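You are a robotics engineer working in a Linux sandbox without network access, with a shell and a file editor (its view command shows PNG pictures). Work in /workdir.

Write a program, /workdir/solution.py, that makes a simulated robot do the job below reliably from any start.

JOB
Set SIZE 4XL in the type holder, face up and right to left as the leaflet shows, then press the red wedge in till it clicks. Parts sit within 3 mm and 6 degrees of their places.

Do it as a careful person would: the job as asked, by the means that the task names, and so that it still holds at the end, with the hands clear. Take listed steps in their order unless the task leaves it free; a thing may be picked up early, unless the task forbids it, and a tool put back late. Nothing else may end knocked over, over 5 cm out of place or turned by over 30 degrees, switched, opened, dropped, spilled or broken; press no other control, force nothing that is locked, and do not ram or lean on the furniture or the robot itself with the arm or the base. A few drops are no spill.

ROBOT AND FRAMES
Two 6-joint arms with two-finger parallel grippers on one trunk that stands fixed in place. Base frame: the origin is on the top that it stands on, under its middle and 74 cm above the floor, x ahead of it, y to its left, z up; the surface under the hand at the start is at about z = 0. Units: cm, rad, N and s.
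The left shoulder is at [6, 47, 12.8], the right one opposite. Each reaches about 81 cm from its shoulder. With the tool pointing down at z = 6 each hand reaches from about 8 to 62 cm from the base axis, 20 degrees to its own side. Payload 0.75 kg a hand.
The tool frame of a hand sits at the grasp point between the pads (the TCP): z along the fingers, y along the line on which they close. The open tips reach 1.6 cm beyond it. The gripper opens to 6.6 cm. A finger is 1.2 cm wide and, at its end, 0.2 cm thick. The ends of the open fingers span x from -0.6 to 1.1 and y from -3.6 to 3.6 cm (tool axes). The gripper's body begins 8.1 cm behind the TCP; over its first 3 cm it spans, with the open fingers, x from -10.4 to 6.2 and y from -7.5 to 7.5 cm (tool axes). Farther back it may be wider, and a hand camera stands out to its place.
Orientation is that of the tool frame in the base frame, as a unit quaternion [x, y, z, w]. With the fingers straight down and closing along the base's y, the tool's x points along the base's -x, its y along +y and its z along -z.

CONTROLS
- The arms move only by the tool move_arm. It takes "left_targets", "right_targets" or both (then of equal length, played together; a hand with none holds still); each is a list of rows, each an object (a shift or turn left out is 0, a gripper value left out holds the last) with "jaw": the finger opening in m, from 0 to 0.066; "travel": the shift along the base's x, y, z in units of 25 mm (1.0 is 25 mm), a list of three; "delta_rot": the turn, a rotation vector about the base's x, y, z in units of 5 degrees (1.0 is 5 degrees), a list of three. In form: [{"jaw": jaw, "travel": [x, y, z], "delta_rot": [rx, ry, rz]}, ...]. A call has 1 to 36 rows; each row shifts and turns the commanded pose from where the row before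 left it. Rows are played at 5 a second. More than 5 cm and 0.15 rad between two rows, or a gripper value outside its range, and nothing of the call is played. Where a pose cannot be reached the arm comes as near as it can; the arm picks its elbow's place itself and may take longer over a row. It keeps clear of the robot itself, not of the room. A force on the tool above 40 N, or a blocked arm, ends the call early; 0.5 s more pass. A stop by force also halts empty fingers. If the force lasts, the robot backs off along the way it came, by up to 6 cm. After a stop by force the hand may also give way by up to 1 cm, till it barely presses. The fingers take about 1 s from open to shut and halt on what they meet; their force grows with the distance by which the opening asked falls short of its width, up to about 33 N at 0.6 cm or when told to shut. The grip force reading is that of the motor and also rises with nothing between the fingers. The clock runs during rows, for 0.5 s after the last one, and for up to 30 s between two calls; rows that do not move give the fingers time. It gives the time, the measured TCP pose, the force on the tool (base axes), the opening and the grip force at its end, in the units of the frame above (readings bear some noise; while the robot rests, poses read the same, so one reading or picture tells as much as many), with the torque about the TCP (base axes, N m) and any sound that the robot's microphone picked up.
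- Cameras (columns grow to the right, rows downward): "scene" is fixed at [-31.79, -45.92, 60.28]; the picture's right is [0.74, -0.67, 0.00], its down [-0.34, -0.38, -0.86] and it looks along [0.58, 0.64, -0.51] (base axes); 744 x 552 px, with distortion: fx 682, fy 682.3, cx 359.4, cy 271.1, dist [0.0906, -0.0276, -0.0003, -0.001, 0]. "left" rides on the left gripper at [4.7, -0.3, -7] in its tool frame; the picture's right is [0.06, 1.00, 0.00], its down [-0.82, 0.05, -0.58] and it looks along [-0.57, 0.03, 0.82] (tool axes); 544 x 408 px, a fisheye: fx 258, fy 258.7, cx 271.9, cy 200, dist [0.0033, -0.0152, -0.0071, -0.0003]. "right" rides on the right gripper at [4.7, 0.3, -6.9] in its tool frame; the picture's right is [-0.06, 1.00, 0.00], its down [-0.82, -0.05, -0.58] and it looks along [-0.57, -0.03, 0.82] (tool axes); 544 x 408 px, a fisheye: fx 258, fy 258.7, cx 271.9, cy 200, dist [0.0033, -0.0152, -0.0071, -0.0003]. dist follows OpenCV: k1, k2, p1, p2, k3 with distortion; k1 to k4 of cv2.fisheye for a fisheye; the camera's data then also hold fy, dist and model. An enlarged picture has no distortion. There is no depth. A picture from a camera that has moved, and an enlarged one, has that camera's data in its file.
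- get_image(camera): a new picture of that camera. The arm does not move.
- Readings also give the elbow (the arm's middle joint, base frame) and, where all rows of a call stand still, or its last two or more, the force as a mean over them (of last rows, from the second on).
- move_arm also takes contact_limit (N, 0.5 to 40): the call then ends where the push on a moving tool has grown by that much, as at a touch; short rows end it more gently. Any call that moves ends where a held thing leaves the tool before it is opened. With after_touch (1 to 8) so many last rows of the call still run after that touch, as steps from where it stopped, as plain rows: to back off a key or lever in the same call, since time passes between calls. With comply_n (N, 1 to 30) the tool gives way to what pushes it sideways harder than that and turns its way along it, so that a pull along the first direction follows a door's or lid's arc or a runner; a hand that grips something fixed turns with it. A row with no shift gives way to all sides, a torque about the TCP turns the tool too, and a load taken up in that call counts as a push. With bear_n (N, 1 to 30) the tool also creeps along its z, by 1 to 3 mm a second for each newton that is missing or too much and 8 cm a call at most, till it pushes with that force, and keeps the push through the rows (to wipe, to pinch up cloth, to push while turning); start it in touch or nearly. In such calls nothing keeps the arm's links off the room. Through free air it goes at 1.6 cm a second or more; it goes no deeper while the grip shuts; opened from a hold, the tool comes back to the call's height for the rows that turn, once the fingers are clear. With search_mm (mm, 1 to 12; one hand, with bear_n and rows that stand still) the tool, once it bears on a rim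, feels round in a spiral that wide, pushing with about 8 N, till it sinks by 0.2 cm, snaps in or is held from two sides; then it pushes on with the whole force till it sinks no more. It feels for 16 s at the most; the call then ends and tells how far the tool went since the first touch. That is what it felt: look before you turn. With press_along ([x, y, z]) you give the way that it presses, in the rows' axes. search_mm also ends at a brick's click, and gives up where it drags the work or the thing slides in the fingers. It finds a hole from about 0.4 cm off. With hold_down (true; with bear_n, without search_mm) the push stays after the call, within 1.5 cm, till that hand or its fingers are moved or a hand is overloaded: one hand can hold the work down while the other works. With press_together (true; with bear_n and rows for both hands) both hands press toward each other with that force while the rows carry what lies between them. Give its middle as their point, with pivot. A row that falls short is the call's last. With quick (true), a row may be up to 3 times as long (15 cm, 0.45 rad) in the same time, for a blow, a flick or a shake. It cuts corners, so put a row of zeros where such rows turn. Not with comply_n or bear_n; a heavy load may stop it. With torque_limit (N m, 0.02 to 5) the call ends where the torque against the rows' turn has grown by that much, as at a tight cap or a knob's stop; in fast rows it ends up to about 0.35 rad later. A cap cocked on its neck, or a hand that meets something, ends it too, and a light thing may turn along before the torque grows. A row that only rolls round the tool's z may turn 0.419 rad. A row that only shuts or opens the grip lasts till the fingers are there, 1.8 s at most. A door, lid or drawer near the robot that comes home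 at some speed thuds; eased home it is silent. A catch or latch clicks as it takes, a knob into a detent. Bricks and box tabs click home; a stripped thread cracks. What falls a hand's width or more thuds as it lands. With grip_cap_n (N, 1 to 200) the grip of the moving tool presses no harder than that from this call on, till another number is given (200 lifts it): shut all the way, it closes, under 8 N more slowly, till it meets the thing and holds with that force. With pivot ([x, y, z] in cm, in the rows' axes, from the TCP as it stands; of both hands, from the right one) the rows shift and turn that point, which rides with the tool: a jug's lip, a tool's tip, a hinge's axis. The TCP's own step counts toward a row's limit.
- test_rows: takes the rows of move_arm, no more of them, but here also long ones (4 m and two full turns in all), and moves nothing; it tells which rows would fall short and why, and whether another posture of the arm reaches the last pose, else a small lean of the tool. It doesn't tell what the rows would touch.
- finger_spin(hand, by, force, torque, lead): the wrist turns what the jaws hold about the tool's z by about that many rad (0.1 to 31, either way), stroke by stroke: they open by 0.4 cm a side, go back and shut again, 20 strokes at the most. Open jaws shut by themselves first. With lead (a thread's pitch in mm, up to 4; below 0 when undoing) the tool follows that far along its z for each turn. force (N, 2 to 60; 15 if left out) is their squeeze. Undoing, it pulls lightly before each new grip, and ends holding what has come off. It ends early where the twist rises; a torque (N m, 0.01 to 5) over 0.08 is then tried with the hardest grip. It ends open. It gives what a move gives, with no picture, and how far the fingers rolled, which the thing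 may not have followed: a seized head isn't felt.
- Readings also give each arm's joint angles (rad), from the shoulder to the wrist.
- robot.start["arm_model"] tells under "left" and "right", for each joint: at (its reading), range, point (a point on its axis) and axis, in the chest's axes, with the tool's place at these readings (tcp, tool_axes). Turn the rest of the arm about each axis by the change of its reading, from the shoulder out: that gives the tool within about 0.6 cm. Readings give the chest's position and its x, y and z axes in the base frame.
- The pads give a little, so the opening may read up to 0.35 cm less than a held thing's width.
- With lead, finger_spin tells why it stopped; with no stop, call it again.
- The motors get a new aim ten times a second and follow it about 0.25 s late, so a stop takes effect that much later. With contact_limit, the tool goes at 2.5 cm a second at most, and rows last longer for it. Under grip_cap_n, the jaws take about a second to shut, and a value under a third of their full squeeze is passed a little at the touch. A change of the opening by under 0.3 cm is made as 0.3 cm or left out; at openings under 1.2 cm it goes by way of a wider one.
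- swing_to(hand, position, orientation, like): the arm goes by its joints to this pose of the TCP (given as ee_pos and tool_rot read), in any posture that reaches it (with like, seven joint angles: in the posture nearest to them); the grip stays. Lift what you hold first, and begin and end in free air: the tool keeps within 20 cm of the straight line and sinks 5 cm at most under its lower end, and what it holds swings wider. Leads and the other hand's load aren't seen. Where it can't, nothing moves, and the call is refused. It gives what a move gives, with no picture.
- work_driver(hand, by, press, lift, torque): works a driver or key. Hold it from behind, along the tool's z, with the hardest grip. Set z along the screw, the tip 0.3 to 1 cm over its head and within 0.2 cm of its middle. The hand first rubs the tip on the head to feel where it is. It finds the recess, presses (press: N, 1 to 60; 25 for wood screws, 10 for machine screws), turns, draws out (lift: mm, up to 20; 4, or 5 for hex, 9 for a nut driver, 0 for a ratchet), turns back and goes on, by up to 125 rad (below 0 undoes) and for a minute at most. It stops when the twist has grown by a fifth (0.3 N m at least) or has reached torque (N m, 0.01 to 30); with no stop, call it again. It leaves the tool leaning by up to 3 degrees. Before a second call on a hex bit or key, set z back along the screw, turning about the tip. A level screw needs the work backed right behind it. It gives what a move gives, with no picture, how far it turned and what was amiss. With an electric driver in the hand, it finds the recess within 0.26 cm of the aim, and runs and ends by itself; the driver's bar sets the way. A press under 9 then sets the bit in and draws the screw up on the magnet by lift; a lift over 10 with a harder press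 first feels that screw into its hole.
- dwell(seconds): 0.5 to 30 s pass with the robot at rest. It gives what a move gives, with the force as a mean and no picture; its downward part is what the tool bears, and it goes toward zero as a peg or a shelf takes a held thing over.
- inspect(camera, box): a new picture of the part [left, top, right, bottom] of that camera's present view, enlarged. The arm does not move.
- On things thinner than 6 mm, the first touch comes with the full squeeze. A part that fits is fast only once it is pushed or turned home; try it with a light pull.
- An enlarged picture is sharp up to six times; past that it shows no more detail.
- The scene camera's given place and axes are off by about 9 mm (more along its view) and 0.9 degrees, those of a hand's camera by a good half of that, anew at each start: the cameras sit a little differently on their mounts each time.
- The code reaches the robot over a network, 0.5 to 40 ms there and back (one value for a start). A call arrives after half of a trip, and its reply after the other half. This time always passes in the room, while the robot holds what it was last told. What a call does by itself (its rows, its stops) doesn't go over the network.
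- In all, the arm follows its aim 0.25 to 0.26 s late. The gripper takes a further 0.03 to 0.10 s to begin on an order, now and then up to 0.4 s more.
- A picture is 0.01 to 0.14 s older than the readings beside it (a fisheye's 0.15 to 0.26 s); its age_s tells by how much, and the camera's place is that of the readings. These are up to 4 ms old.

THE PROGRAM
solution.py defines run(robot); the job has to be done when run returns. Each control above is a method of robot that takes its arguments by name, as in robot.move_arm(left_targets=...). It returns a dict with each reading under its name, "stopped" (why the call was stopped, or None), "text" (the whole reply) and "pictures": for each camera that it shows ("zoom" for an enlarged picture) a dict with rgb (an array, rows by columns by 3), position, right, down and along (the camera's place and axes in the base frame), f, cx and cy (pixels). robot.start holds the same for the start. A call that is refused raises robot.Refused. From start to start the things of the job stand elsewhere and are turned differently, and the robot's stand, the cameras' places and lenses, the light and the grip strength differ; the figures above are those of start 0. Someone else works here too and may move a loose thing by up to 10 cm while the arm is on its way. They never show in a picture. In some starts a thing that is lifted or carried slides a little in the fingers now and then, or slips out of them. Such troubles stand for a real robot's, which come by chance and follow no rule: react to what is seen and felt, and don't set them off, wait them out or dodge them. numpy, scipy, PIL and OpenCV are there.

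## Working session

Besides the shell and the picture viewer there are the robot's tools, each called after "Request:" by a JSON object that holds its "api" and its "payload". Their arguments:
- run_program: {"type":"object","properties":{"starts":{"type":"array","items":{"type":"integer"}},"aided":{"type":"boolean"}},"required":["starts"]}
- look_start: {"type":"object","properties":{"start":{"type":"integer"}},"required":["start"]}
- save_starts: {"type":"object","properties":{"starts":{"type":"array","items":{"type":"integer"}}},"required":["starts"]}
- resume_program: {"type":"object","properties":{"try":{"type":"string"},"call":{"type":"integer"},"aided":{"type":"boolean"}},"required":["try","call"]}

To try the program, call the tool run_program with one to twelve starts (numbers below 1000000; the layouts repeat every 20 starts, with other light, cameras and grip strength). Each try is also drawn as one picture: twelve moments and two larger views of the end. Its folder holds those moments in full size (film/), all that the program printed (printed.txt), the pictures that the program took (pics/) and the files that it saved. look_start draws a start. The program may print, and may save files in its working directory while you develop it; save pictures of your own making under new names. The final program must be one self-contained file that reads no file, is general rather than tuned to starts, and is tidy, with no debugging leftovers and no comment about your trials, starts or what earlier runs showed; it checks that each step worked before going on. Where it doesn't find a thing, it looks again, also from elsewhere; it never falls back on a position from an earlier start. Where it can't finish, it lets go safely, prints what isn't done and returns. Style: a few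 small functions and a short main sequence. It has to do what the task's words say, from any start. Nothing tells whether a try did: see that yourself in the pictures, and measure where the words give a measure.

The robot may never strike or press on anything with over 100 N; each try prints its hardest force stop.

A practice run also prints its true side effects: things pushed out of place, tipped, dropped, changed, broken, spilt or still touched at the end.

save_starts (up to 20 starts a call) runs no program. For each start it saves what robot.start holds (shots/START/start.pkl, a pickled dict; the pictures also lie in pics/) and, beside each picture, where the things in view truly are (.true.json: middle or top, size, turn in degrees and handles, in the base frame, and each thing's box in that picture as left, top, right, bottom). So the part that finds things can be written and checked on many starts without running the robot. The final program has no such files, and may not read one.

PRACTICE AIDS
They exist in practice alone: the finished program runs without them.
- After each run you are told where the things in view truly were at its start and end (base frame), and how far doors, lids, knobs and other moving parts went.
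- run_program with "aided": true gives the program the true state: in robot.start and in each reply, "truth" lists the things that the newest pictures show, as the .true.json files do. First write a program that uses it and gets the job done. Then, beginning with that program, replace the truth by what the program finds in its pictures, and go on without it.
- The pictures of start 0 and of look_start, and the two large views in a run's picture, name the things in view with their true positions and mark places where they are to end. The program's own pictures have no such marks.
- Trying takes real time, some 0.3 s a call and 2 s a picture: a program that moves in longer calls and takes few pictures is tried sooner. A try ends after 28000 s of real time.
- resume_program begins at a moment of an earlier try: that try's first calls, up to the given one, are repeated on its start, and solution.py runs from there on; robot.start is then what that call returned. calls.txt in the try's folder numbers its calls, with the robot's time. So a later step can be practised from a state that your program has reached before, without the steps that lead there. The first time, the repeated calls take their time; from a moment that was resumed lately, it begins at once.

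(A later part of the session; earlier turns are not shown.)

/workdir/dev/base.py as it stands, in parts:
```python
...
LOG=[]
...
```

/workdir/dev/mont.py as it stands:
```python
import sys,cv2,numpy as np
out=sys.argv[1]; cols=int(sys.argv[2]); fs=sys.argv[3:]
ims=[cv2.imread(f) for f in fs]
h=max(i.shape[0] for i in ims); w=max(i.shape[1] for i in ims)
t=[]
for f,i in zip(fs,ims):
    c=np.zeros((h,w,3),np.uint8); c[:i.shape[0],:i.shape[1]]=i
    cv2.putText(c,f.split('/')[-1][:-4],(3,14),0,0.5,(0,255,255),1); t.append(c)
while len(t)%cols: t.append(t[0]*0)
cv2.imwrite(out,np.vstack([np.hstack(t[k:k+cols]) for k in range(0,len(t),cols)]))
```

Request:
{"api": "run_program", "payload": {"starts": [0]}}

```text
start 0: the program ran to its end; ended at 151 s after 175 calls; force stops 0; side effects: none; picture: runs/005_start0/film.png
truly, at the start (base frame, cm): letter s type middle [33.0, -24.3, 1.2], turned -104.0 degrees; letter i type middle [42.0, 26.6, 1.2], turned -101.0 degrees; letter z type middle [18.9, -9.3, 1.2], turned 29.0 degrees; letter e type middle [39.5, 36.1, 1.2], turned 9.0 degrees; blank type middle [39.4, 30.0, 1.0], turned 103.0 degrees; figure four type middle [37.5, -11.5, 1.2], turned 95.0 degrees; letter x type middle [17.9, 35.4, 2.4], turned -108.0 degrees; letter l type middle [28.7, -14.0, 1.2], turned -75.0 degrees; locking wedge middle [15.7, 9.7, 2.0], turned -42.0 degrees; letter t type middle [32.5, -8.3, 2.4], turned -90.0 degrees; type stick middle [32.5, -12.5, 0.9], turned -90.0 degrees; type stick middle [23.0, -12.5, 0.9], turned -90.0 degrees; type stick middle [32.5, 30.5, 0.9], turned -90.0 degrees; sample label middle [39.0, 9.0, 0.1], turned -87.0 degrees; letter m type middle [16.6, 31.4, 2.4],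 turned -108.0 degrees; type stick middle [16.6, 31.4, 0.9], turned -108.0 degrees
truly, at the end (base frame, cm): letter s type middle [33.0, -24.3, 1.2], turned -104.0 degrees; letter i type middle [42.0, 26.6, 1.2], turned -101.0 degrees; letter z type middle [18.9, -9.3, 1.2], turned 29.0 degrees; letter e type middle [39.5, 36.1, 1.2], turned 9.0 degrees; blank type middle [39.4, 30.0, 1.0], turned 103.0 degrees; figure four type middle [37.5, -11.5, 1.2], turned 95.0 degrees; letter x type middle [17.9, 35.4, 2.4], turned -108.0 degrees; letter l type middle [28.7, -14.0, 1.2], turned -75.0 degrees; locking wedge middle [15.7, 9.7, 2.0], turned -42.0 degrees; letter t type middle [32.5, -8.3, 2.4], turned -90.0 degrees; type stick middle [23.0, -12.5, 0.9], turned -90.0 degrees; type stick middle [32.5, -12.5, 0.9], turned -90.0 degrees; sample label middle [39.0, 9.0, 0.1], turned -87.0 degrees; letter m type middle [16.6, 31.4, 2.4], turned -108.0 degrees; type stick middle [16.6, 31.4, 0.9], turned -108.0 degrees; type stick middle [32.5, 30.5, 0.9], turned -90.0 degrees
```

```bash
cd /workdir; python3 - <<'E'
import pickle,numpy as np,cv2
from scipy.spatial.transform import Rotation as Rot
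np.set_printoptions(linewidth=200,suppress=True)
L=pickle.load(open('runs/005_start0/log.pkl','rb'))
for e in L:
    if e['tag'][:4] in('step','dwel'):
        r=e['read']; print(e['tag'][-1],e['cmd'][0].round(2),r['left_ee_pos'],np.degrees((Rot.from_quat(r['left_tool_rot'])*Rot.from_quat(e['cmd'][1]).inv()).as_rotvec()).round(1),r['left_joint angles'],r['left_force'])
ims=[e['pic']['rgb'] for e in L if e['tag']=='end']
cv2.imwrite('dev/a.png',np.vstack([np.hstack(ims[:2]),np.hstack(ims[2:])])[:,:,::-1])
print([(e['pic']['rgb'].shape,e['pic']['f']) for e in L if e['tag']=='wide'])
E
```

```text
0 [28.62  8.   11.  ] [28.63, 8.01, 10.99] [-0.1  0.7 -0. ] [1.04, 0.363, 0.0, 1.471, 0.012, 1.312, -0.534] [-0.1, 0.9, 0.7]
0 [28.74  8.   11.  ] [28.66, 8.03, 10.97] [-0.1  0.7 -0. ] [1.04, 0.363, 0.0, 1.471, 0.012, 1.312, -0.534] [-0.3, -0.1, 0.7]
0 [28.86  8.   11.  ] [28.71, 8.05, 10.92] [-0.2  0.8 -0. ] [1.037, 0.365, 0.0, 1.471, 0.012, 1.312, -0.538] [-1.9, 3.0, 0.6]
0 [28.98  8.   11.  ] [28.79, 8.11, 10.85] [ 0.2  0.8 -0. ] [1.035, 0.367, 0.0, 1.47, 0.012, 1.316, -0.539] [-2.4, 4.0, -0.6]
0 [29.1  8.  11. ] [28.94, 8.11, 10.82] [ 0.2  0.8 -0. ] [1.033, 0.37, 0.0, 1.466, 0.012, 1.316, -0.541] [-2.7, 4.5, -0.6]
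0 [29.22  8.   11.  ] [29.01, 8.15, 10.81] [ 0.2  0.8 -0. ] [1.031, 0.37, 0.0, 1.466, 0.012, 1.316, -0.543] [-2.1, 3.5, -0.2]
0 [29.1  8.  11. ] [29.02, 8.15, 10.81] [ 0.2  0.8 -0. ] [1.03, 0.37, 0.0, 1.464, 0.012, 1.316, -0.543] [-1.8, 2.2, -0.6]
0 [28.98  8.   11.  ] [29.02, 8.15, 10.81] [0.1 0.7 0.2] [1.03, 0.37, 0.0, 1.464, 0.012, 1.316, -0.543] [-1.3, 3.0, 0.4]
0 [28.86  8.   11.  ] [29.0, 8.14, 10.81] [0.1 0.7 0.2] [1.031, 0.37, 0.0, 1.464, 0.012, 1.316, -0.543] [1.5, -1.3, -0.2]
0 [28.74  8.   11.  ] [28.91, 8.07, 10.81] [0.1 0.7 0.2] [1.035, 0.37, 0.0, 1.466, 0.012, 1.316, -0.539] [1.4, -2.0, 0.6]
0 [28.62  8.   11.  ] [28.75, 8.02, 10.79] [ 0.2  0.9 -0. ] [1.037, 0.37, 0.0, 1.466, 0.012, 1.316, -0.536] [1.3, -2.0, 1.2]
0 [28.5  8.  11. ] [28.68, 8.09, 10.69] [0.3 1.  0.2] [1.038, 0.37, 0.0, 1.47, 0.012, 1.316, -0.536] [2.0, -3.8, 1.6]
0 [28.38  8.   11.  ] [28.5, 8.05, 10.6] [ 0.4  1.1 -0. ] [1.042, 0.37, 0.0, 1.473, 0.012, 1.314, -0.532] [2.1, -4.2, 0.7]
0 [28.26  8.   11.  ] [28.4, 8.03, 10.6] [0.4 1.1 0.2] [1.044, 0.368, 0.0, 1.475, 0.012, 1.314, -0.529] [1.9, -3.0, 0.1]
0 [28.14  8.   11.  ] [28.21, 8.04, 10.47] [0.6 1.1 0.2] [1.047, 0.368, 0.0, 1.48, 0.012, 1.314, -0.527] [2.1, -3.2, 0.4]
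0 [28.02  8.   11.  ] [28.09, 8.15, 10.26] [0.8 1.3 0.2] [1.049, 0.368, 0.0, 1.487, 0.012, 1.311, -0.525] [2.6, -4.2, 0.2]
0 [27.9  8.  11. ] [27.98, 8.12, 10.27] [0.8 1.1 0.2] [1.051, 0.368, 0.0, 1.487, 0.012, 1.311, -0.522] [2.3, -2.2, 0.2]
0 [27.78  8.   11.  ] [27.88, 8.07, 10.25] [0.8 1.3 0.2] [1.054, 0.368, 0.0, 1.489, 0.012, 1.309, -0.52] [1.9, -4.1, -1.1]
0 [27.9  8.  11. ] [27.88, 8.08, 10.25] [0.8 1.3 0.2] [1.054, 0.367, 0.0, 1.489, 0.012, 1.309, -0.52] [2.2, -3.9, -0.2]
0 [28.02  8.   11.  ] [27.93, 8.09, 10.26] [ 0.8  1.1 -0. ] [1.052, 0.367, 0.0, 1.489, 0.012, 1.309, -0.522] [0.6, -1.0, -0.6]
0 [28.14  8.   11.  ] [28.02, 8.13, 10.26] [ 0.8  1.1 -0. ] [1.051, 0.367, 0.0, 1.489, 0.012, 1.309, -0.524] [0.9, -0.3, -1.0]
0 [28.26  8.   11.  ] [28.1, 8.15, 10.29] [ 0.8  1.1 -0. ] [1.049, 0.367, 0.0, 1.487, 0.012, 1.309, -0.525] [0.1, 1.5, -1.2]
0 [28.38  8.   11.  ] [28.23, 8.21, 10.34] [ 0.7  1.2 -0. ] [1.045, 0.367, 0.0, 1.487, 0.012, 1.309, -0.529] [-0.4, 0.7, -2.1]
0 [28.5  8.  11. ] [28.25, 8.21, 10.36] [ 0.7  1.2 -0. ] [1.045, 0.367, 0.0, 1.487, 0.012, 1.309, -0.529] [-1.0, 2.6, -1.2]
1 [28.5   8.12 11.  ] [28.26, 8.2, 10.37] [ 0.7  1.2 -0. ] [1.045, 0.367, 0.0, 1.485, 0.012, 1.311, -0.529] [0.0, 0.9, -0.5]
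1 [28.5   8.24 11.  ] [28.41, 8.31, 10.35] [ 0.7  1.2 -0. ] [1.04, 0.367, 0.0, 1.485, 0.012, 1.309, -0.532] [1.3, -3.8, 0.3]
1 [28.5   8.36 11.  ] [28.42, 8.36, 10.31] [ 0.7  1.2 -0. ] [1.04, 0.367, 0.0, 1.487, 0.012, 1.309, -0.534] [2.9, -4.0, -0.6]
1 [28.5   8.48 11.  ] [28.34, 8.48, 10.16] [ 1.   1.3 -0. ] [1.04, 0.367, 0.0, 1.494, 0.012, 1.307, -0.534] [3.8, -5.4, 0.8]
1 [28.5  8.6 11. ] [28.45, 8.64, 10.04] [ 1.1  1.4 -0. ] [1.037, 0.367, 0.0, 1.499, 0.012, 1.306, -0.538] [3.4, -6.4, 0.1]
1 [28.5   8.72 11.  ] [28.42, 8.69, 10.05] [ 1.1  1.4 -0. ] [1.037, 0.363, 0.0, 1.501, 0.012, 1.304, -0.538] [2.3, -6.0, -1.1]
1 [28.5  8.6 11. ] [28.42, 8.7, 10.06] [ 1.1  1.4 -0. ] [1.037, 0.363, 0.0, 1.503, 0.012, 1.304, -0.538] [1.7, -2.9, -0.6]
1 [28.5   8.48 11.  ] [28.42, 8.69, 10.09] [ 1.1  1.4 -0. ] [1.037, 0.363, 0.0, 1.501, 0.012, 1.304, -0.538] [0.2, 0.5, -1.8]
1 [28.5   8.36 11.  ] [28.4, 8.66, 10.15] [1.  1.3 0.2] [1.037, 0.363, 0.0, 1.501, 0.012, 1.306, -0.538] [-0.8, 1.4, -1.3]
1 [28.5   8.24 11.  ] [28.4, 8.63, 10.19] [0.8 1.3 0.2] [1.037, 0.363, 0.0, 1.499, 0.012, 1.306, -0.538] [-0.5, 1.4, -1.1]
1 [28.5   8.12 11.  ] [28.45, 8.45, 10.43] [0.6 1.1 0.2] [1.038, 0.361, 0.0, 1.491, 0.012, 1.309, -0.536] [-2.1, 2.3, -2.3]
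1 [28.5  8.  11. ] [28.46, 8.41, 10.47] [0.5 1.1 0.2] [1.038, 0.361, 0.0, 1.489, 0.012, 1.309, -0.534] [-1.8, 3.0, -1.1]
1 [28.5   7.88 11.  ] [28.5, 8.28, 10.59] [0.4 1.1 0.2] [1.038, 0.363, 0.0, 1.485, 0.012, 1.309, -0.534] [-1.7, 3.2, -0.9]
1 [28.5   7.76 11.  ] [28.45, 8.12, 10.74] [ 0.1  0.9 -0. ] [1.042, 0.363, 0.0, 1.48, 0.012, 1.311, -0.532] [-1.7, 3.7, -1.9]
1 [28.5   7.64 11.  ] [28.53, 7.95, 10.75] [0.2 0.8 0.1] [1.042, 0.367, 0.0, 1.471, 0.012, 1.312, -0.531] [-2.6, 4.6, -0.7]
1 [28.5   7.52 11.  ] [28.53, 7.94, 10.75] [0.2 0.8 0.1] [1.042, 0.367, 0.0, 1.471, 0.012, 1.312, -0.531] [-2.7, 4.4, -1.1]
1 [28.5  7.4 11. ] [28.47, 7.75, 10.72] [0.2 0.9 0.2] [1.045, 0.374, 0.0, 1.463, 0.012, 1.316, -0.527] [-1.3, 4.6, -0.9]
1 [28.5   7.28 11.  ] [28.5, 7.66, 10.76] [0.1 0.9 0.1] [1.047, 0.375, 0.0, 1.457, 0.012, 1.318, -0.527] [-2.8, 4.3, -0.8]
1 [28.5  7.4 11. ] [28.5, 7.66, 10.76] [0.1 0.9 0.1] [1.047, 0.375, 0.0, 1.457, 0.012, 1.319, -0.527] [-2.2, 4.1, -1.6]
1 [28.5   7.52 11.  ] [28.5, 7.66, 10.76] [0.1 0.9 0.1] [1.047, 0.375, 0.0, 1.457, 0.012, 1.319, -0.527] [-1.2, 0.0, 0.2]
1 [28.5   7.64 11.  ] [28.49, 7.69, 10.72] [0.2 0.9 0.2] [1.047, 0.375, 0.0, 1.459, 0.012, 1.319, -0.527] [1.6, -1.2, 1.5]
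1 [28.5   7.76 11.  ] [28.43, 7.79, 10.61] [ 0.4  1.1 -0. ] [1.045, 0.375, 0.0, 1.463, 0.012, 1.318, -0.527] [0.7, -3.3, 0.8]
1 [28.5   7.88 11.  ] [28.38, 7.88, 10.47] [ 0.5  1.1 -0. ] [1.045, 0.375, 0.0, 1.468, 0.012, 1.316, -0.527] [1.8, -3.4, 0.9]
1 [28.5  8.  11. ] [28.5, 7.96, 10.41] [ 0.6  1.1 -0. ] [1.044, 0.375, 0.0, 1.47, 0.012, 1.314, -0.531] [1.1, -2.9, 0.0]
2 [28.5   8.   11.12] [28.48, 8.01, 10.37] [ 0.6  1.2 -0. ] [1.044, 0.375, 0.0, 1.471, 0.012, 1.314, -0.531] [2.3, -3.3, 0.0]
2 [28.5   8.   11.24] [28.46, 8.01, 10.41] [ 0.7  1.2 -0. ] [1.044, 0.375, 0.0, 1.471, 0.012, 1.316, -0.531] [0.4, -1.9, -1.3]
2 [28.5   8.   11.36] [28.43, 8.05, 10.42] [ 0.8  1.1 -0. ] [1.044, 0.375, 0.0, 1.471, 0.012, 1.318, -0.531] [0.7, -1.8, -1.9]
2 [28.5   8.   11.48] [28.4, 8.14, 10.43] [ 1.   1.3 -0. ] [1.044, 0.374, 0.0, 1.471, 0.012, 1.323, -0.531] [1.1, -0.9, -1.7]
2 [28.5  8.  11.6] [28.38, 8.18, 10.46] [ 1.1  1.4 -0. ] [1.044, 0.374, 0.0, 1.471, 0.012, 1.325, -0.531] [0.8, -0.6, -2.3]
2 [28.5   8.   11.72] [28.38, 8.16, 10.56] [ 1.1  1.4 -0. ] [1.044, 0.374, 0.0, 1.468, 0.012, 1.33, -0.531] [-0.9, 0.1, -2.0]
2 [28.5  8.  11.6] [28.38, 8.15, 10.59] [ 1.1  1.4 -0. ] [1.044, 0.374, 0.0, 1.468, 0.012, 1.33, -0.531] [0.6, -0.5, -1.4]
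2 [28.5   8.   11.48] [28.38, 8.14, 10.64] [ 1.1  1.4 -0. ] [1.044, 0.374, 0.0, 1.468, 0.012, 1.33, -0.531] [0.3, -0.6, -1.3]
2 [28.5   8.   11.36] [28.42, 8.08, 10.64] [ 0.8  1.3 -0. ] [1.044, 0.374, 0.0, 1.468, 0.012, 1.326, -0.531] [2.0, -3.3, 0.1]
2 [28.5   8.   11.24] [28.44, 8.04, 10.64] [ 0.7  1.2 -0. ] [1.042, 0.372, 0.0, 1.468, 0.012, 1.323, -0.531] [1.1, -2.8, -0.1]
2 [28.5   8.   11.12] [28.49, 8.0, 10.64] [ 0.5  1.1 -0. ] [1.042, 0.372, 0.0, 1.468, 0.012, 1.321, -0.531] [2.2, -3.1, 0.7]
2 [28.5  8.  11. ] [28.5, 7.98, 10.62] [ 0.5  1.1 -0. ] [1.042, 0.372, 0.0, 1.468, 0.012, 1.318, -0.531] [1.3, -3.0, 0.5]
2 [28.5   8.   10.88] [28.51, 7.96, 10.59] [ 0.4  1.1 -0. ] [1.042, 0.372, 0.0, 1.47, 0.012, 1.314, -0.531] [2.3, -3.5, 1.9]
2 [28.5   8.   10.76] [28.47, 8.03, 10.39] [ 0.4  1.1 -0. ] [1.042, 0.372, 0.0, 1.477, 0.012, 1.311, -0.531] [1.3, -3.3, 1.0]
2 [28.5   8.   10.64] [28.46, 8.04, 10.31] [0.3 1.  0.2] [1.042, 0.372, 0.0, 1.48, 0.012, 1.306, -0.531] [2.1, -3.0, 0.5]
2 [28.5   8.   10.52] [28.46, 8.03, 10.28] [0.3 1.  0.2] [1.042, 0.372, 0.0, 1.48, 0.012, 1.302, -0.531] [0.6, -2.3, 1.3]
2 [28.5  8.  10.4] [28.5, 8.0, 10.21] [0.2 0.9 0.2] [1.042, 0.372, 0.0, 1.484, 0.012, 1.299, -0.531] [0.8, -1.9, 1.2]
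2 [28.5   8.   10.28] [28.5, 7.97, 10.17] [0.1 0.7 0.2] [1.042, 0.372, 0.0, 1.485, 0.012, 1.293, -0.531] [0.2, -1.4, 1.6]
2 [28.5  8.  10.4] [28.48, 8.01, 10.12] [0.1 0.9 0.2] [1.042, 0.372, 0.0, 1.487, 0.012, 1.293, -0.531] [1.3, -1.6, 0.3]
2 [28.5   8.   10.52] [28.46, 8.06, 10.13] [0.3 1.  0.2] [1.042, 0.372, 0.0, 1.487, 0.012, 1.297, -0.531] [0.4, -0.1, -0.3]
2 [28.5   8.   10.64] [28.44, 8.1, 10.14] [0.3 1.  0.2] [1.042, 0.372, 0.0, 1.487, 0.012, 1.299, -0.531] [0.2, -0.6, -0.3]
2 [28.5   8.   10.76] [28.38, 8.15, 10.15] [0.6 1.1 0.2] [1.042, 0.372, 0.0, 1.487, 0.012, 1.304, -0.531] [0.0, 0.7, -1.5]
2 [28.5   8.   10.88] [28.37, 8.18, 10.16] [0.7 1.2 0.2] [1.042, 0.372, 0.0, 1.485, 0.012, 1.306, -0.531] [0.0, 0.1, -1.8]
2 [28.5  8.  11. ] [28.36, 8.22, 10.23] [0.8 1.3 0.2] [1.042, 0.372, 0.0, 1.484, 0.012, 1.311, -0.531] [-0.6, 1.6, -1.1]
l [28.5  8.  11. ] [28.39, 8.19, 10.33] [0.7 1.2 0.2] [1.042, 0.37, 0.0, 1.482, 0.012, 1.311, -0.531] [0.4, 0.0, -0.9]
l [28.5  8.  11. ] [28.4, 8.17, 10.39] [0.6 1.2 0.2] [1.042, 0.37, 0.0, 1.48, 0.012, 1.312, -0.531] [-0.9, 1.3, -1.1]
l [28.5  8.  11. ] [28.42, 8.14, 10.42] [0.6 1.1 0.2] [1.042, 0.37, 0.0, 1.48, 0.012, 1.312, -0.531] [-0.2, -1.1, -1.4]
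[((544, 544, 3), 318.8), ((544, 544, 3), 321.4), ((544, 544, 3), 345.5), ((544, 544, 3), 364.6), ((544, 544, 3), 280.5), ((544, 544, 3), 698.2), ((544, 544, 3), 957.9), ((544, 544, 3), 852.4), ((544, 544, 3), 847.0), ((544, 544, 3), 787.6), ((544, 544, 3), 860.9), ((544, 544, 3), 761.2), ((544, 544, 3), 410.0), ((544, 544, 3), 403.7), ((544, 544, 3), 256.9), ((544, 544, 3), 433.5), ((544, 544, 3), 421.4), ((544, 544, 3), 878.3), ((544, 544, 3), 950.1), ((544, 544, 3), 684.9), ((544, 544, 3), 880.5), ((544, 544, 3), 628.1), ((544, 544, 3), 246.5)]
```

View /workdir/dev/a.png

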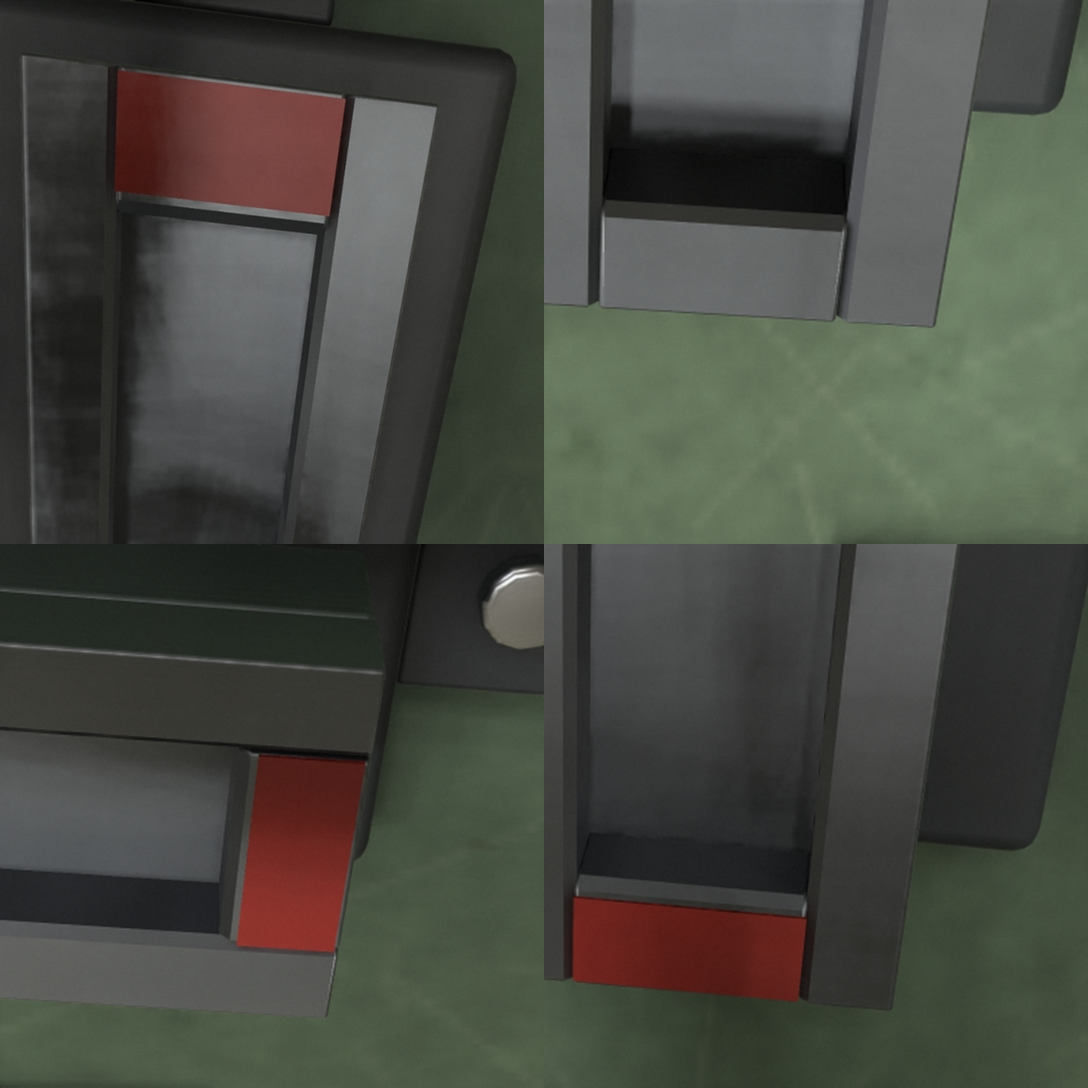

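```bash
cd /workdir; cat > dev/kin.py <<'E'
import numpy as np, pickle
from scipy.spatial.transform import Rotation as Rot
J6=[0,1,3,4,5,6]
def pose(p,R):
    T=np.eye(4); T[:3,3]=p; T[:3,:3]=R.as_matrix() if isinstance(R,Rot) else R; return T
class Chain:
    def __init__(s,start,side):
        m=start['arm_model'][side]; o=np.array(start['chest position'])
        s.at=np.array(m['at'])[J6]; s.pt=np.array(m['point'])[J6]+o; s.ax=np.array(m['axis'])[J6]; s.ax/=np.linalg.norm(s.ax,axis=1)[:,None]
        s.lim=np.array(m['range'])[J6]; s.T0=pose(np.array(m['tcp'])+o,Rot.from_matrix(np.array(m['tool_axes']).T))
    def fk(s,q):
        T=np.eye(4); A=[];P=[]
        for a,p,d in zip(s.ax,s.pt,q-s.at):
            A.append(T[:3,:3]@a); P.append(T[:3,:3]@p+T[:3,3])
            R=Rot.from_rotvec(a*d).as_matrix(); T=T@pose(p-R@p,R)
        T=T@s.T0; A=np.array(A)
        return T,np.c_[np.cross(A,T[:3,3]-np.array(P)),A].T
    def ik(s,T,q):
        q=np.array(q,float)
        for _ in range(30):
            F,J=s.fk(q); e=np.r_[T[:3,3]-F[:3,3],Rot.from_matrix(T[:3,:3]@F[:3,:3].T).as_rotvec()]
            if np.abs(e).max()<1e-5: break
            d=np.linalg.lstsq(J,e,rcond=None)[0]; q+=d/max(1,np.abs(d).max()/0.3)
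        return q
def readT(e): r=e['read']; s=e['side']; return pose(r[s+'_ee_pos'],Rot.from_quat(r[s+'_tool_rot']))
def readq(e): return np.array(e['read'][e['side']+'_joint angles'])[J6]
def cmdT(e): return pose(e['cmd'][0],Rot.from_quat(e['cmd'][1]))
E
cat > dev/t1.py <<'E'
import sys; sys.path.insert(0,'dev')
from kin import *
import matplotlib
E
python3 -c "import matplotlib" ; python3 - <<'E'
import sys; sys.path.insert(0,'dev')
from kin import *
np.set_printoptions(linewidth=200,suppress=True,precision=1)
st=pickle.load(open('shots/0/start.pkl','rb')); C={s:Chain(st,s) for s in('left','right')}
L=pickle.load(open('runs/005_start0/log.pkl','rb'))
q0=None
for e in L:
    c=C[e['side']]; q=readq(e); qi=c.ik(readT(e),q); qc=c.ik(cmdT(e),q); T,J=c.fk(q)
    if q0 is None: q0=qc
    r=e['read']; s=e['side']
    tau=J.T@np.r_[np.array(r[s+'_force'])/100,r[s+'_wrist_torque']]
    if e['tag'] in('step0','step1','wide','dwell'): print(e['tag'][-1],s[0],((qc-q0)*1000).round().astype(int) if e['tag']!='wide' else ((qi-q)*1000).round().astype(int),' err',(qc-qi)*1000,' tau*10',tau*10)
E
```

```text
0 l [0 0 0 0 0 0]  err [  5.5  -3.4   4.9 -12.1  -6.7   8.6]  tau*10 [-1.7 -2.5  0.7 -0.5  2.1  0.1]
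0 l [-2  2 -3  0  1 -2]  err [  4.   -1.5   1.3 -12.1  -5.    7.1]  tau*10 [ 0.9 -2.7 -1.4  0.7  0.6  0.5]
0 l [-5  4 -6  0  2 -5]  err [  3.7   0.1  -3.  -14.1  -1.9   7.4]  tau*10 [ 0.3 -2.7  7.5  0.2  6.5  0.3]
0 l [-7  6 -9  0  3 -7]  err [  2.4  -1.4  -3.1 -11.1  -5.2   5.2]  tau*10 [ 0.2  2.4 13.5 -0.3  8.1 -0. ]
0 l [ -9   8 -13   0   4  -9]  err [  2.9  -2.2  -2.9 -11.1  -4.6   5.8]  tau*10 [ 0.4  2.5 15.1 -0.   9.2 -0.2]
0 l [-11  10 -16   0   6 -11]  err [  2.4  -0.3  -6.2 -11.   -3.2   5.3]  tau*10 [ 0.2  1.  11.2 -0.2  7.5 -0.1]
0 l [ -9   8 -13   0   4  -9]  err [  4.9  -2.5  -2.8 -11.   -4.5   7.7]  tau*10 [ 1.9  2.9  9.2  0.5  5.2 -0. ]
0 l [-7  6 -9  0  3 -7]  err [  7.   -3.2  -1.6 -10.6  -2.9   6.9]  tau*10 [-2.1 -2.2  6.8 -1.3  5.4  0.2]
0 l [-5  4 -6  0  2 -5]  err [  8.8  -5.2   1.4 -10.6  -4.    8.7]  tau*10 [-3.   0.3 -4.9 -1.2 -4.1  0.2]
0 l [-2  2 -3  0  1 -2]  err [  8.6  -7.6   5.3 -10.6  -5.4   8.5]  tau*10 [-0.8 -3.3 -8.6 -0.4 -4.9 -0.1]
0 l [0 0 0 0 0 0]  err [  7.7 -11.1  10.  -11.6 -10.5  10.7]  tau*10 [-0.4 -5.7 -9.9 -0.5 -4.6 -0.1]
0 l [ 2 -2  3  0 -1  2]  err [  9.7 -12.1   8.  -12.2  -9.4  10. ]  tau*10 [  1.   -7.3 -15.7   0.5  -7.7  -0.2]
0 l [ 5 -4  6  0 -2  5]  err [  8.3 -14.3   8.3 -12.7  -9.4  11.6]  tau*10 [  0.9  -3.2 -14.1   0.7  -8.3   0.4]
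0 l [ 7 -6  9  0 -3  7]  err [  8.5 -15.1   9.7 -12.8  -9.9   9. ]  tau*10 [-0.6 -0.3 -9.3 -0.3 -6.2 -0.1]
0 l [ 9 -8 12  0 -4  9]  err [  6.7 -16.5   7.2 -11.4  -8.5   6.9]  tau*10 [ -1.   -1.7 -11.   -0.4  -6.7  -0.1]
0 l [ 12 -10  15   0  -5  12]  err [  8.6 -19.1   4.  -13.   -8.4   9.3]  tau*10 [ -0.5  -1.2 -13.6  -0.3  -8.9  -0.3]
0 l [ 14 -12  18   0  -6  14]  err [  7.4 -19.1   4.3 -10.6  -7.2   7.5]  tau*10 [-3.9 -0.9 -8.5 -1.9 -5.3 -0.2]
0 l [ 16 -14  21   0  -8  16]  err [  8.4 -21.9   7.9 -13.1  -9.5   9.1]  tau*10 [ 1.7  4.9 -8.6  0.9 -7.9 -0.1]
0 l [ 14 -12  18   0  -6  14]  err [  6.2 -19.7   4.5 -13.1  -8.3   6.9]  tau*10 [  0.1   0.3 -11.7   0.1  -8.5  -0.1]
0 l [ 12 -10  15   0  -5  12]  err [  3.8 -17.3   1.2 -10.6  -5.9   6.7]  tau*10 [-0.   2.6 -1.4  0.  -2.2 -0.1]
0 l [ 9 -8 12  0 -4  9]  err [  3.6 -15.7  -1.3 -10.5  -5.1   6.5]  tau*10 [-3.   4.3  0.9 -1.1 -1.4  0.2]
0 l [ 7 -6  9  0 -3  7]  err [  3.1 -14.2  -2.6 -10.5  -5.3   5.9]  tau*10 [-4.3  5.1  6.3 -1.4  1.8  0.6]
0 l [ 5 -4  6  0 -2  5]  err [  4.8 -11.9  -4.5 -12.4  -5.3   8.1]  tau*10 [-0.   9.2  7.8 -0.2  1.1 -0. ]
0 l [ 2 -2  3  0 -1  2]  err [  2.8 -10.   -6.7 -12.4  -4.9   6.2]  tau*10 [-2.   5.7 10.9 -1.   5.1  0.1]
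1 l [ 1 -5  8  0 -3  1]  err [  1.6 -13.8  -0.5 -12.4  -7.4   4.9]  tau*10 [-1.9  2.4  3.6 -1.1  1.5 -0.1]
1 l [ 0 -9 14  0 -5  0]  err [  4.3 -16.8   3.4 -12.3  -8.4   7.6]  tau*10 [  3.2  -1.8 -11.5   1.5  -7.4   0.3]
1 l [ -2 -12  19   0  -7  -2]  err [  3.7 -19.3   5.9 -12.3  -8.4   7.1]  tau*10 [ -2.3   2.4 -11.3  -0.6  -8.9   0.1]
1 l [ -3 -16  24   0  -9  -3]  err [  1.8 -22.3   5.3 -11.3  -9.1   4.9]  tau*10 [ -2.8  -3.8 -19.5  -0.6 -11.6   0.2]
1 l [ -4 -19  29   0 -10  -4]  err [  4.6 -25.5   5.9 -11.7  -8.5   7.8]  tau*10 [  1.   -1.4 -19.9   0.9 -13.3   0.3]
1 l [ -6 -22  35   0 -12  -6]  err [  3.2 -26.8   8.3 -11.7  -9.6   6.4]  tau*10 [  4.5   4.3 -13.9   1.9 -11.6   0.1]
1 l [ -4 -19  29   0 -10  -4]  err [  4.7 -23.1   2.9 -11.7  -7.9   7.9]  tau*10 [ 0.2  1.8 -7.9  0.4 -6.7 -0.2]
1 l [ -3 -16  24   0  -9  -3]  err [  5.9 -19.7  -1.3 -11.7  -7.1   9.2]  tau*10 [-2.2  7.4  5.3 -0.7 -0.1  0.3]
1 l [ -2 -12  19   0  -7  -2]  err [  6.3 -15.   -6.5 -11.3  -4.7   6.6]  tau*10 [-0.3  5.2  7.3 -0.1  2.1  0.2]
1 l [ 0 -9 14  0 -5  0]  err [  8.  -10.4 -12.1 -12.8  -1.1   8.7]  tau*10 [-1.2  4.5  6.5 -0.6  2.  -0. ]
1 l [ 1 -5  8  0 -3  1]  err [  7.6  -6.8  -9.3 -11.2  -1.7   7.8]  tau*10 [ 2.9  9.8 14.   1.7  4.8 -0. ]
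1 l [ 2 -2  3  0 -1  2]  err [  9.5  -3.9 -12.4 -13.2  -1.1  10.3]  tau*10 [ 0.3  4.7 12.1 -0.3  6.  -0.1]
1 l [ 4  1 -2  0  1  4]  err [  9.9  -2.5 -10.5 -12.7  -2.5  10.5]  tau*10 [-0.3  3.6 11.5 -0.6  5.9 -0.3]
1 l [ 5  5 -8  0  3  5]  err [  8.7   2.8 -13.4 -13.2   1.5  12.1]  tau*10 [-1.6  8.1 15.5 -0.7  6.8 -0.1]
1 l [  6   8 -13   0   5   6]  err [  8.8  -0.1  -8.5 -11.2  -0.9  10.3]  tau*10 [-0.4  3.2 15.7 -0.3  9.5  0.2]
1 l [  8  12 -18   0   7   8]  err [ 10.    3.  -13.4 -11.2   0.9  11.4]  tau*10 [ 0.8  4.7 16.2  0.2  9.  -0.2]
1 l [  9  15 -24   0   9   9]  err [  8.3   0.5 -10.6 -11.7  -1.4   8.4]  tau*10 [-5.1  4.7 15.2 -2.3  8.9 -0.2]
1 l [ 10  19 -29   0  11  10]  err [  9.8   2.9 -12.9 -13.2   1.   11.7]  tau*10 [ 1.7  3.6 15.5  0.4  9.2 -0.3]
1 l [  9  15 -24   0   9   9]  err [  8.5  -0.6  -7.4 -13.2  -1.   10.4]  tau*10 [-0.7  6.6 15.9 -0.3  7.6  0.1]
1 l [  8  12 -18   0   7   8]  err [  7.1  -4.   -2.  -13.2  -3.    9.1]  tau*10 [ 4.4 -1.2  0.7  2.3  0.8  0.3]
1 l [  6   8 -13   0   5   6]  err [  5.4  -8.5   3.5 -11.7  -6.5   5.5]  tau*10 [-3.6 -6.7 -9.  -1.3 -3.2  0. ]
1 l [ 5  5 -8  0  3  5]  err [  4.5 -11.6   4.6 -12.8  -8.3   7.7]  tau*10 [  4.9  -3.1 -10.    2.   -5.1  -0.2]
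1 l [ 4  1 -2  0  1  4]  err [  3.4 -14.2   3.8 -13.3  -6.8   6.9]  tau*10 [  0.5  -3.7 -12.1   0.8  -6.4   0.1]
1 l [ 2 -2  3  0 -1  2]  err [  4.4 -18.2   8.  -11.3  -7.6   7.4]  tau*10 [ 2.4  0.  -7.8  1.1 -5.3 -0.2]
l l [ 2 -2  3  0 -1  2]  err [  5.3 -13.2  -2.8 -12.3  -5.7   5.8]  tau*10 [-1.9  2.9  0.9 -0.5 -1.6  0.3]
l l [ 2 -2  3  0 -1  2]  err [  5.9 -11.8  -2.9 -13.8  -4.6   6.8]  tau*10 [ 1.   4.7  6.9  0.   2.5 -0.4]
l l [ 2 -2  3  0 -1  2]  err [  4.9 -11.7  -1.9 -11.3  -4.2   5.1]  tau*10 [ 3.1  5.3  0.8  1.2 -2.5  0.1]
e l [-1  0  0  1  0  1]  err [ -5.  -13.1  13.7  15.9 -29.2  -5.7]  tau*10 [-1.8  1.7 14.1 -0.7 10.6  0.1]
e l [ 0 -1  2  2 -2  1]  err [ -4.5 -11.8  10.2  14.6 -21.1  -4.7]  tau*10 [-0.9  6.2 16.9 -0.2  9.1  0.1]
e l [-1  1 -1  3  0 -1]  err [ -6.6 -31.2  15.1  14.1  -9.5  -9.7]  tau*10 [ -0.1   1.9 -18.1  -0.4 -14.8   0.1]
e l [ 1  0  1 -1  0  0]  err [-0.9 -2.3 -1.6  6.3 -1.5 -7.8]  tau*10 [ 0.5  6.9 17.9  0.1  9.6  0.1]
e l [-1  2  0  0  1 -2]  err [ -1.1 -14.4   6.1   0.5  -0.2  -3.2]  tau*10 [  3.1   1.2 -13.3   1.3 -10.2  -0.1]
e l [ 1  1 -1 -1  0  0]  err [  7.6 -11.    4.4  -9.1  -2.2   9.1]  tau*10 [ -0.3   0.2 -11.8  -0.   -7.1   0.3]
e l [-1  0  0  1  0 -1]  err [  8.2 -22.5  19.9 -15.8 -10.7   7. ]  tau*10 [  0.2  -0.3 -12.5  -0.1  -9.1  -0. ]
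e l [1 2 0 1 1 2]  err [ 15.6 -14.7  20.6 -15.2  -7.   19. ]  tau*10 [  0.1  -2.3 -11.    0.3  -5.7  -0. ]
e l [ 0  0  0  1 -1 -1]  err [ 15.8  -1.5  -0.7 -12.6  -2.6  17.3]  tau*10 [ 0.4  0.3 10.   0.3  7.4 -0.2]
e l [ 0  0 -1 -2 -1  1]  err [  0.9   7.6 -12.8   7.3   8.6   1. ]  tau*10 [ 1.4  0.3 11.   0.8  6.7 -0.3]
e l [-1  0 -1  1  2  0]  err [  9.3 -14.   17.8 -15.1 -26.1  11.7]  tau*10 [-1.6  1.6  7.1 -1.   4.4  0.1]
e l [ 1  1 -1 -1  1  1]  err [  6.8 -20.   24.2 -13.3 -35.5   6.3]  tau*10 [-2.5  6.3 17.6 -1.3 10.  -0.2]
e l [0 1 0 0 2 1]  err [  4.3 -24.4  41.8  -5.9 -46.5   1. ]  tau*10 [ 3.1 -4.3 -2.5  1.7  1.1 -0.2]
e l [ 1 -2  1  1 -1 -1]  err [ 11.5  -7.2   5.6 -16.8 -14.7  19. ]  tau*10 [ 2.4  1.4  9.6 -0.   6.9 -0.2]
e r [ 1 -2  3 -1 -2  2]  err [  4.9  25.3 -41.4   1.7  21.5   7. ]  tau*10 [-1.  10.  23.8  0.1 18.1 -0.2]
e r [ 1  0 -1  0  1  1]  err [  9.5  10.5 -15.8 -15.4   0.6   3.2]  tau*10 [-0.4 13.7 24.2  0.2 16.4  0.2]
e r [-1  2 -3  0  1 -1]  err [ 13.1  -9.3  19.6 -19.4 -33.    0.2]  tau*10 [-0.  13.5 24.9 -0.8 20.2 -0.4]
e r [-1 -1  2 -1 -3 -1]  err [ 14.5 -25.7  20.1 -22.6 -19.8  11.8]  tau*10 [  0.5  -2.5 -19.7  -0.2 -15.1   0.1]
e r [-1  1 -2  1  3  0]  err [ 12.7  -9.5  10.7 -19.6 -15.6  15.7]  tau*10 [ -3.9  -2.  -14.9  -1.2  -9.4  -0.2]
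e r [ 1  0  1 -1  0  0]  err [  1.7  20.9 -32.    1.5  13.5   5.9]  tau*10 [ 0.4  9.2 20.3  0.8 15.5 -0.2]
e r [-2  2 -4  2  3 -2]  err [ 15.2 -27.   44.2 -23.3 -50.4   7.2]  tau*10 [-3.3  8.2 17.5 -1.8 10.6  0.4]
e r [ 1  1 -2 -1  3  0]  err [  8.4 -27.3  50.5 -17.  -61.8   3.6]  tau*10 [ 1.4  5.7 19.2  0.3 15.8  0.2]
e r [0 0 1 0 0 0]  err [  3.8 -32.1  66.1  -3.4 -78.5  -2.4]  tau*10 [ 1.4  9.2 23.9  0.8 19.4  0.5]Traceback (most recent call last):
  File "<string>", line 1, in <module>
    import matplotlib
ModuleNotFoundError: No module named 'matplotlib'
```

```bash
cd /workdir
cat > dev/vis.py <<'E'
import numpy as np, cv2, pickle
from scipy.spatial.transform import Rotation as Rot
from kin import pose
def inv(T): return pose(-T[:3,:3].T@T[:3,3],T[:3,:3].T)
def app(T,P): return np.asarray(P)@T[:3,:3].T+T[:3,3]
def expT(d): return pose(d[:3],Rot.from_rotvec(d[3:]))
def logT(T): return np.r_[T[:3,3],Rot.from_matrix(T[:3,:3]).as_rotvec()]
class View:
    def __init__(s,pic):
        s.rgb=pic['rgb']; s.f=pic['f']; s.c=np.array([pic['cx'],pic['cy']])
        s.cam=pose(pic['position'],Rot.from_matrix(np.array([pic['right'],pic['down'],pic['along']]).T))
        s.img=cv2.GaussianBlur(np.log(s.rgb.astype(np.float32)+20),(0,0),0.8)
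    def px(s,P): return P[...,:2]/P[...,2:]*s.f+s.c
    def at(s,uv): return cv2.remap(s.img,uv.astype(np.float32),None,cv2.INTER_LINEAR,borderMode=cv2.BORDER_REPLICATE)
def sample(segs,step):
    P=[];D=[];I=[]
    for i,(a,b) in enumerate(segs):
        a=np.array(a,float);b=np.array(b,float);n=max(2,int(np.linalg.norm(b-a)/step))
        t=(np.arange(n)+.5)/n; P.append(a+t[:,None]*(b-a)); D.append(np.tile((b-a)/np.linalg.norm(b-a),(n,1))); I+=[i]*n
    return np.vstack(P),np.vstack(D),np.array(I)
def profiles(v,T,P,D,span):
    C=app(T,P); uv=v.px(C); t=v.px(app(T,P+0.01*D))-uv; t/=np.linalg.norm(t,axis=1)[:,None]; n=t[:,::-1]*[1,-1]
    k=np.arange(-span-1,span+2)
    pr=sum(v.at(uv[:,None]+n[:,None]*k[:,None]+t[:,None]*a) for a in(-3,-1.5,0,1.5,3))/5
    g=np.linalg.norm(pr[:,2:]-pr[:,:-2],axis=2)
    ok=(C[:,2]>1)&(uv>3).all(1)&(uv<np.array(v.rgb.shape[1::-1])-4).all(1)
    return uv,n,g,ok
def match(v,T,P,D,span):
    uv,n,g,ok=profiles(v,T,P,D,span+1); k=np.arange(-span,span+1)
    pk=np.where((g[:,1:-1]>=g[:,:-2])&(g[:,1:-1]>=g[:,2:]),g[:,1:-1],0)
    i=np.argmax(np.minimum(pk,0.25)*np.exp(-0.5*(k/(0.7*span))**2),1); r=np.arange(len(i))
    a,b,c=g[r,i],g[r,i+1],g[r,i+2]; off=k[i]+np.clip(0.5*(a-c)/np.minimum(a-2*b+c,-1e-6),-.5,.5)
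    w=np.clip((pk[r,i]-0.03)/0.12,0,1)*ok
    return uv+n*off[:,None],n,w,ok
def fit(v,T,P,D,spans=(8,6,4,3,2,2),hid=None,sig=(1,1,1,.05,.05,.05)):
    T0=T; d=np.zeros(6)
    for span in spans:
        m,n,w,ok=match(v,T0@expT(d),P,D,span)
        if hid is not None: w=w*~hid(m)
        f=lambda d:((v.px(app(T0@expT(d),P))-m)*n).sum(1)
        for _ in range(3):
            r=f(d); J=np.stack([(f(d+1e-4*e)-r)/1e-4 for e in np.eye(6)],1); W=w/(1+(r/(0.3*span))**2)
            H=J.T@(J*W[:,None])/4+np.diag(1/np.square(sig)); d=d-np.linalg.solve(H,J.T@(W*r)/4+d/np.square(sig))
    r=f(d); return T0@expT(d),(w*(np.abs(r)<1)).sum()/max(1,ok.sum()),(m,n,w,r)
def shift(v,T,P,D,R,hid=None):
    uv,n,g,ok=profiles(v,T,P,D,int(1.5*R)); g=np.minimum(g,0.2)
    if hid is not None: ok&=~hid(uv)
    s=np.stack(np.meshgrid(*[np.arange(-R,R+1)]*2),-1).reshape(-1,2)
    sc=g[np.nonzero(ok)[0],np.rint(s@n[ok].T).astype(int)+int(1.5*R)].mean(1)
    b=s[np.argmax(sc)]; z=np.median(app(T,P[ok])[:,2])
    return pose(np.r_[b*z/v.f,0],np.eye(3))@T, sc.max()
def draw(v,T,P,col=(255,0,255),im=None,k=1):
    im=cv2.resize(v.rgb,None,fx=k,fy=k,interpolation=cv2.INTER_CUBIC) if im is None else im
    C=app(T,P)
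    for u in v.px(C[C[:,2]>1]): 
        if np.abs(u).max()<5000: cv2.circle(im,tuple(np.rint(((u+.5)*k-.5)*8).astype(int)),6,col,-1,cv2.LINE_AA,3)
    return im
def rect(x0,x1,y0,y1,z): c=[(x0,y0,z),(x1,y0,z),(x1,y1,z),(x0,y1,z)]; return [(c[i],c[(i+1)%4]) for i in range(4)]
E
cat > dev/hold1.py <<'E'
import sys; sys.path.insert(0,'dev')
from vis import *; from kin import *
from scipy.optimize import least_squares
np.set_printoptions(linewidth=200,suppress=True,precision=2)
par=dict(rx=1.71,ry=6.6,sx=1.02,sy=5.7,px=0.93,p0=5.76,p1=6.58,bx=3.4,by=7.46,bz=0.82,ex=1.2,ey=10,ez=0.6)
def holder(p):
    z=5.4
    S=rect(-p['rx'],p['rx'],-p['ry'],p['ry'],z)
    S=[((s*p['rx'],-6.5,z),(s*p['rx'],6.5,z)) for s in(1,-1)]+[((-1.6,s*p['ry'],z),(1.6,s*p['ry'],z)) for s in(1,-1)]
    S+=[((s*p['sx'],-6.5,z),(s*p['sx'],5.6,z)) for s in(1,-1)]
    S+=[((-.9,-p['sy'],z),(.9,-p['sy'],z)),((-.9,p['p0'],z+.02),(.9,p['p0'],z+.02))]+[((s*p['px'],5.8,z+.02),(s*p['px'],6.55,z+.02)) for s in(1,-1)]
    S+=[((s*p['bx'],-7,p['bz']),(s*p['bx'],7,p['bz'])) for s in(1,-1)]+[((a*1.5,s*p['by'],p['bz']),(a*3.1,s*p['by'],p['bz'])) for s in(1,-1) for a in(1,-1)]
    S+=[((a*p['ex'],s*7.7,p['ez']),(a*p['ex'],s*9.8,p['ez'])) for s in(1,-1) for a in(1,-1)]+[((-1.1,s*p['ey'],p['ez']),(1.1,s*p['ey'],p['ez'])) for s in(1,-1)]
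    return S
def behind_box(eye,P,lo,hi):
    d=P-eye; a=(np.array(lo)-eye)/d; b=(np.array(hi)-eye)/d
    t0=np.minimum(a,b).max(1); t1=np.maximum(a,b).min(1); return (t0<t1)&(t0<0.99)&(t1>0)
def fingers(v):
    m=(cv2.GaussianBlur(v.rgb,(0,0),2).max(2)<42).astype(np.uint8); m=cv2.morphologyEx(m,cv2.MORPH_OPEN,np.ones((13,13)))
    m=cv2.dilate(m,np.ones((11,11)))
    return lambda uv: m[np.clip(uv[:,1].astype(int),0,543),np.clip(uv[:,0].astype(int),0,543)]>0
H=pose([28.5,9,0],np.eye(3))
if __name__=='__main__':
  L=[e for e in pickle.load(open('runs/004_start0/log.pkl','rb'))+pickle.load(open('runs/005_start0/log.pkl','rb')) if e['tag'] in('holder','wide')]
  ims=[];out=[]
  for e in L:
    v=View(e['pic']); P,D,I=sample(holder(par),0.2); hid=fingers(v)
    best=None
    T0=inv(v.cam)@H
    ok=~behind_box(inv(T0)[:3,3],P,(-1.65,-6.55,3.6),(1.65,6.55,5.35)); P,D=P[ok],D[ok]
    try:
      for a in(-4,-2,0,2,4):
        for k in (0.96,1,1.04):
            T=T0@expT(np.r_[0,0,0,0,0,np.radians(a)]); T[:3,3]*=k
            T,sc=shift(v,T,P,D,int(min(60,v.f*0.1)),hid); T,q,_=fit(v,T,P,D,hid=hid)
            if best is None or q>best[0]: best=(q,T)
    except Exception as x: print(x); continue
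    q,T=best; true=H@inv(T); print(len(ims),e['side'],e['cmd'][0],round(q,2),true[:3,3]-v.cam[:3,3],np.degrees(logT(true@inv(v.cam))[3:]))
    ims.append(draw(v,T,P)); out.append((e,T,q))
  pickle.dump(out,open('dev/hfit.pkl','wb'))
  ims=[cv2.resize(i,(300,300),interpolation=cv2.INTER_AREA) for i in ims]
  while len(ims)%6: ims.append(ims[0]*0)
  cv2.imwrite('dev/a.png',np.vstack([np.hstack(ims[k:k+6]) for k in range(0,len(ims),6)])[:,:,::-1])
E
time python3 dev/hold1.py
```

```text
0 left [31.  9. 16.] 0.87 [ 0.04 -0.26 -0.72] [-0.02 -1.24  2.19]
1 left [30.  9. 14.] 0.82 [ 0.39 -0.35 -0.68] [-0.64 -1.21  2.19]
2 left [30.  9. 12.] 0.84 [ 0.31 -0.45 -0.66] [-1.61 -1.1   2.25]
3 left [30.  5. 12.] 0.93 [ 0.3  -0.87 -0.69] [-1.31 -1.09  2.19]
4 left [30. 13. 12.] 0.79 [ 0.3  -0.75 -0.7 ] [-1.19 -1.37  2.15]
5 left [30.  9. 14.] 0.82 [-0.05 -1.01 -0.65] [-1.52 -0.98  2.2 ]
6 left [28.5 10.  13. ] 0.83 [-0.79 -0.29 -0.45] [-0.81 -0.4   2.12]
7 left [28.5  7.  12. ] 0.7 [-0.84 -0.02 -0.41] [-2.08 -0.42  2.02]
8 left [31. 12. 15.] 0.9 [-0.3   0.22 -0.43] [-1.22 -0.53  2.06]
9 left [32. 10. 15.] 0.9 [ 0.23  0.25 -0.56] [-1.27 -0.47  2.1 ]
10 left [32. 24. 20.] 0.78 [ 0.34 -1.99 -0.61] [-0.32 -0.98  2.28]
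11 left [27. 22. 20.] 0.56 [ 0.51  0.53 -0.65] [-0.33 -1.39  2.18]
12 left [28. 32. 20.] 0.83 [ 0.58 -0.87 -0.62] [-0.34 -1.53  2.21]
13 left [14. 30. 20.] 0.46 [ 0.41  0.47 -0.47] [-0.68 -1.35  2.37]
14 left [14. 20. 20.] 0.66 [ 0.52 -1.84 -0.84] [-1.23 -1.21  1.95]
15 left [16. 10. 20.] 0.51 [ 0.19 -1.38 -0.89] [-1.   -1.2   2.08]
16 left [40. 26. 22.] 0.58 [ 2.16 -0.76 -1.45] [-0.14  2.7   2.34]
17 left [36. 16. 20.] 0.79 [-0.63 -2.    0.17] [ 0.9  -3.48  1.51]
18 left [28. 10. 16.] 0.69 [-0.29 -1.66 -0.34] [ 0.27 -0.14  2.04]
19 left [28.  8. 16.] 0.84 [ 0.37 -0.36 -0.68] [-1.76 -1.04  2.23]
20 right [30.  0. 16.] 0.94 [-0.16  0.04  0.96] [-1.42  0.44  0.21]
21 right [28.  2. 13.] 0.56 [-0.43  0.08  1.15] [-2.99 -1.4  -0.39]
22 right [28.5  4.  11. ] 0.8 [-0.03 -0.85  0.82] [-0.47 -1.33  0.06]
23 right [ 28. -10.  20.] 0.82 [ 0.14 -0.6   0.3 ] [-0.66 -0.93  0.29]
24 right [ 16. -10.  20.] 0.8 [ 0.21 -0.66  0.73] [-1.15 -1.2   0.8 ]
25 right [18.  4. 18.] 0.51 [-0.3  -0.17  0.75] [-1.11 -1.01  0.35]
26 right [ 38. -12.  20.] 0.8 [-0.18 -0.63  1.32] [-1.9  -1.02  0.04]
27 right [32. -2. 16.] 0.64 [ 0.41 -0.54  1.42] [-1.63 -1.52  0.02]
28 right [26.  2. 14.] 0.76 [ 0.87 -0.35  0.6 ] [-0.21 -0.81  0.07]
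real	0m21.963s
user	0m40.547s
sys	0m1.789s
```

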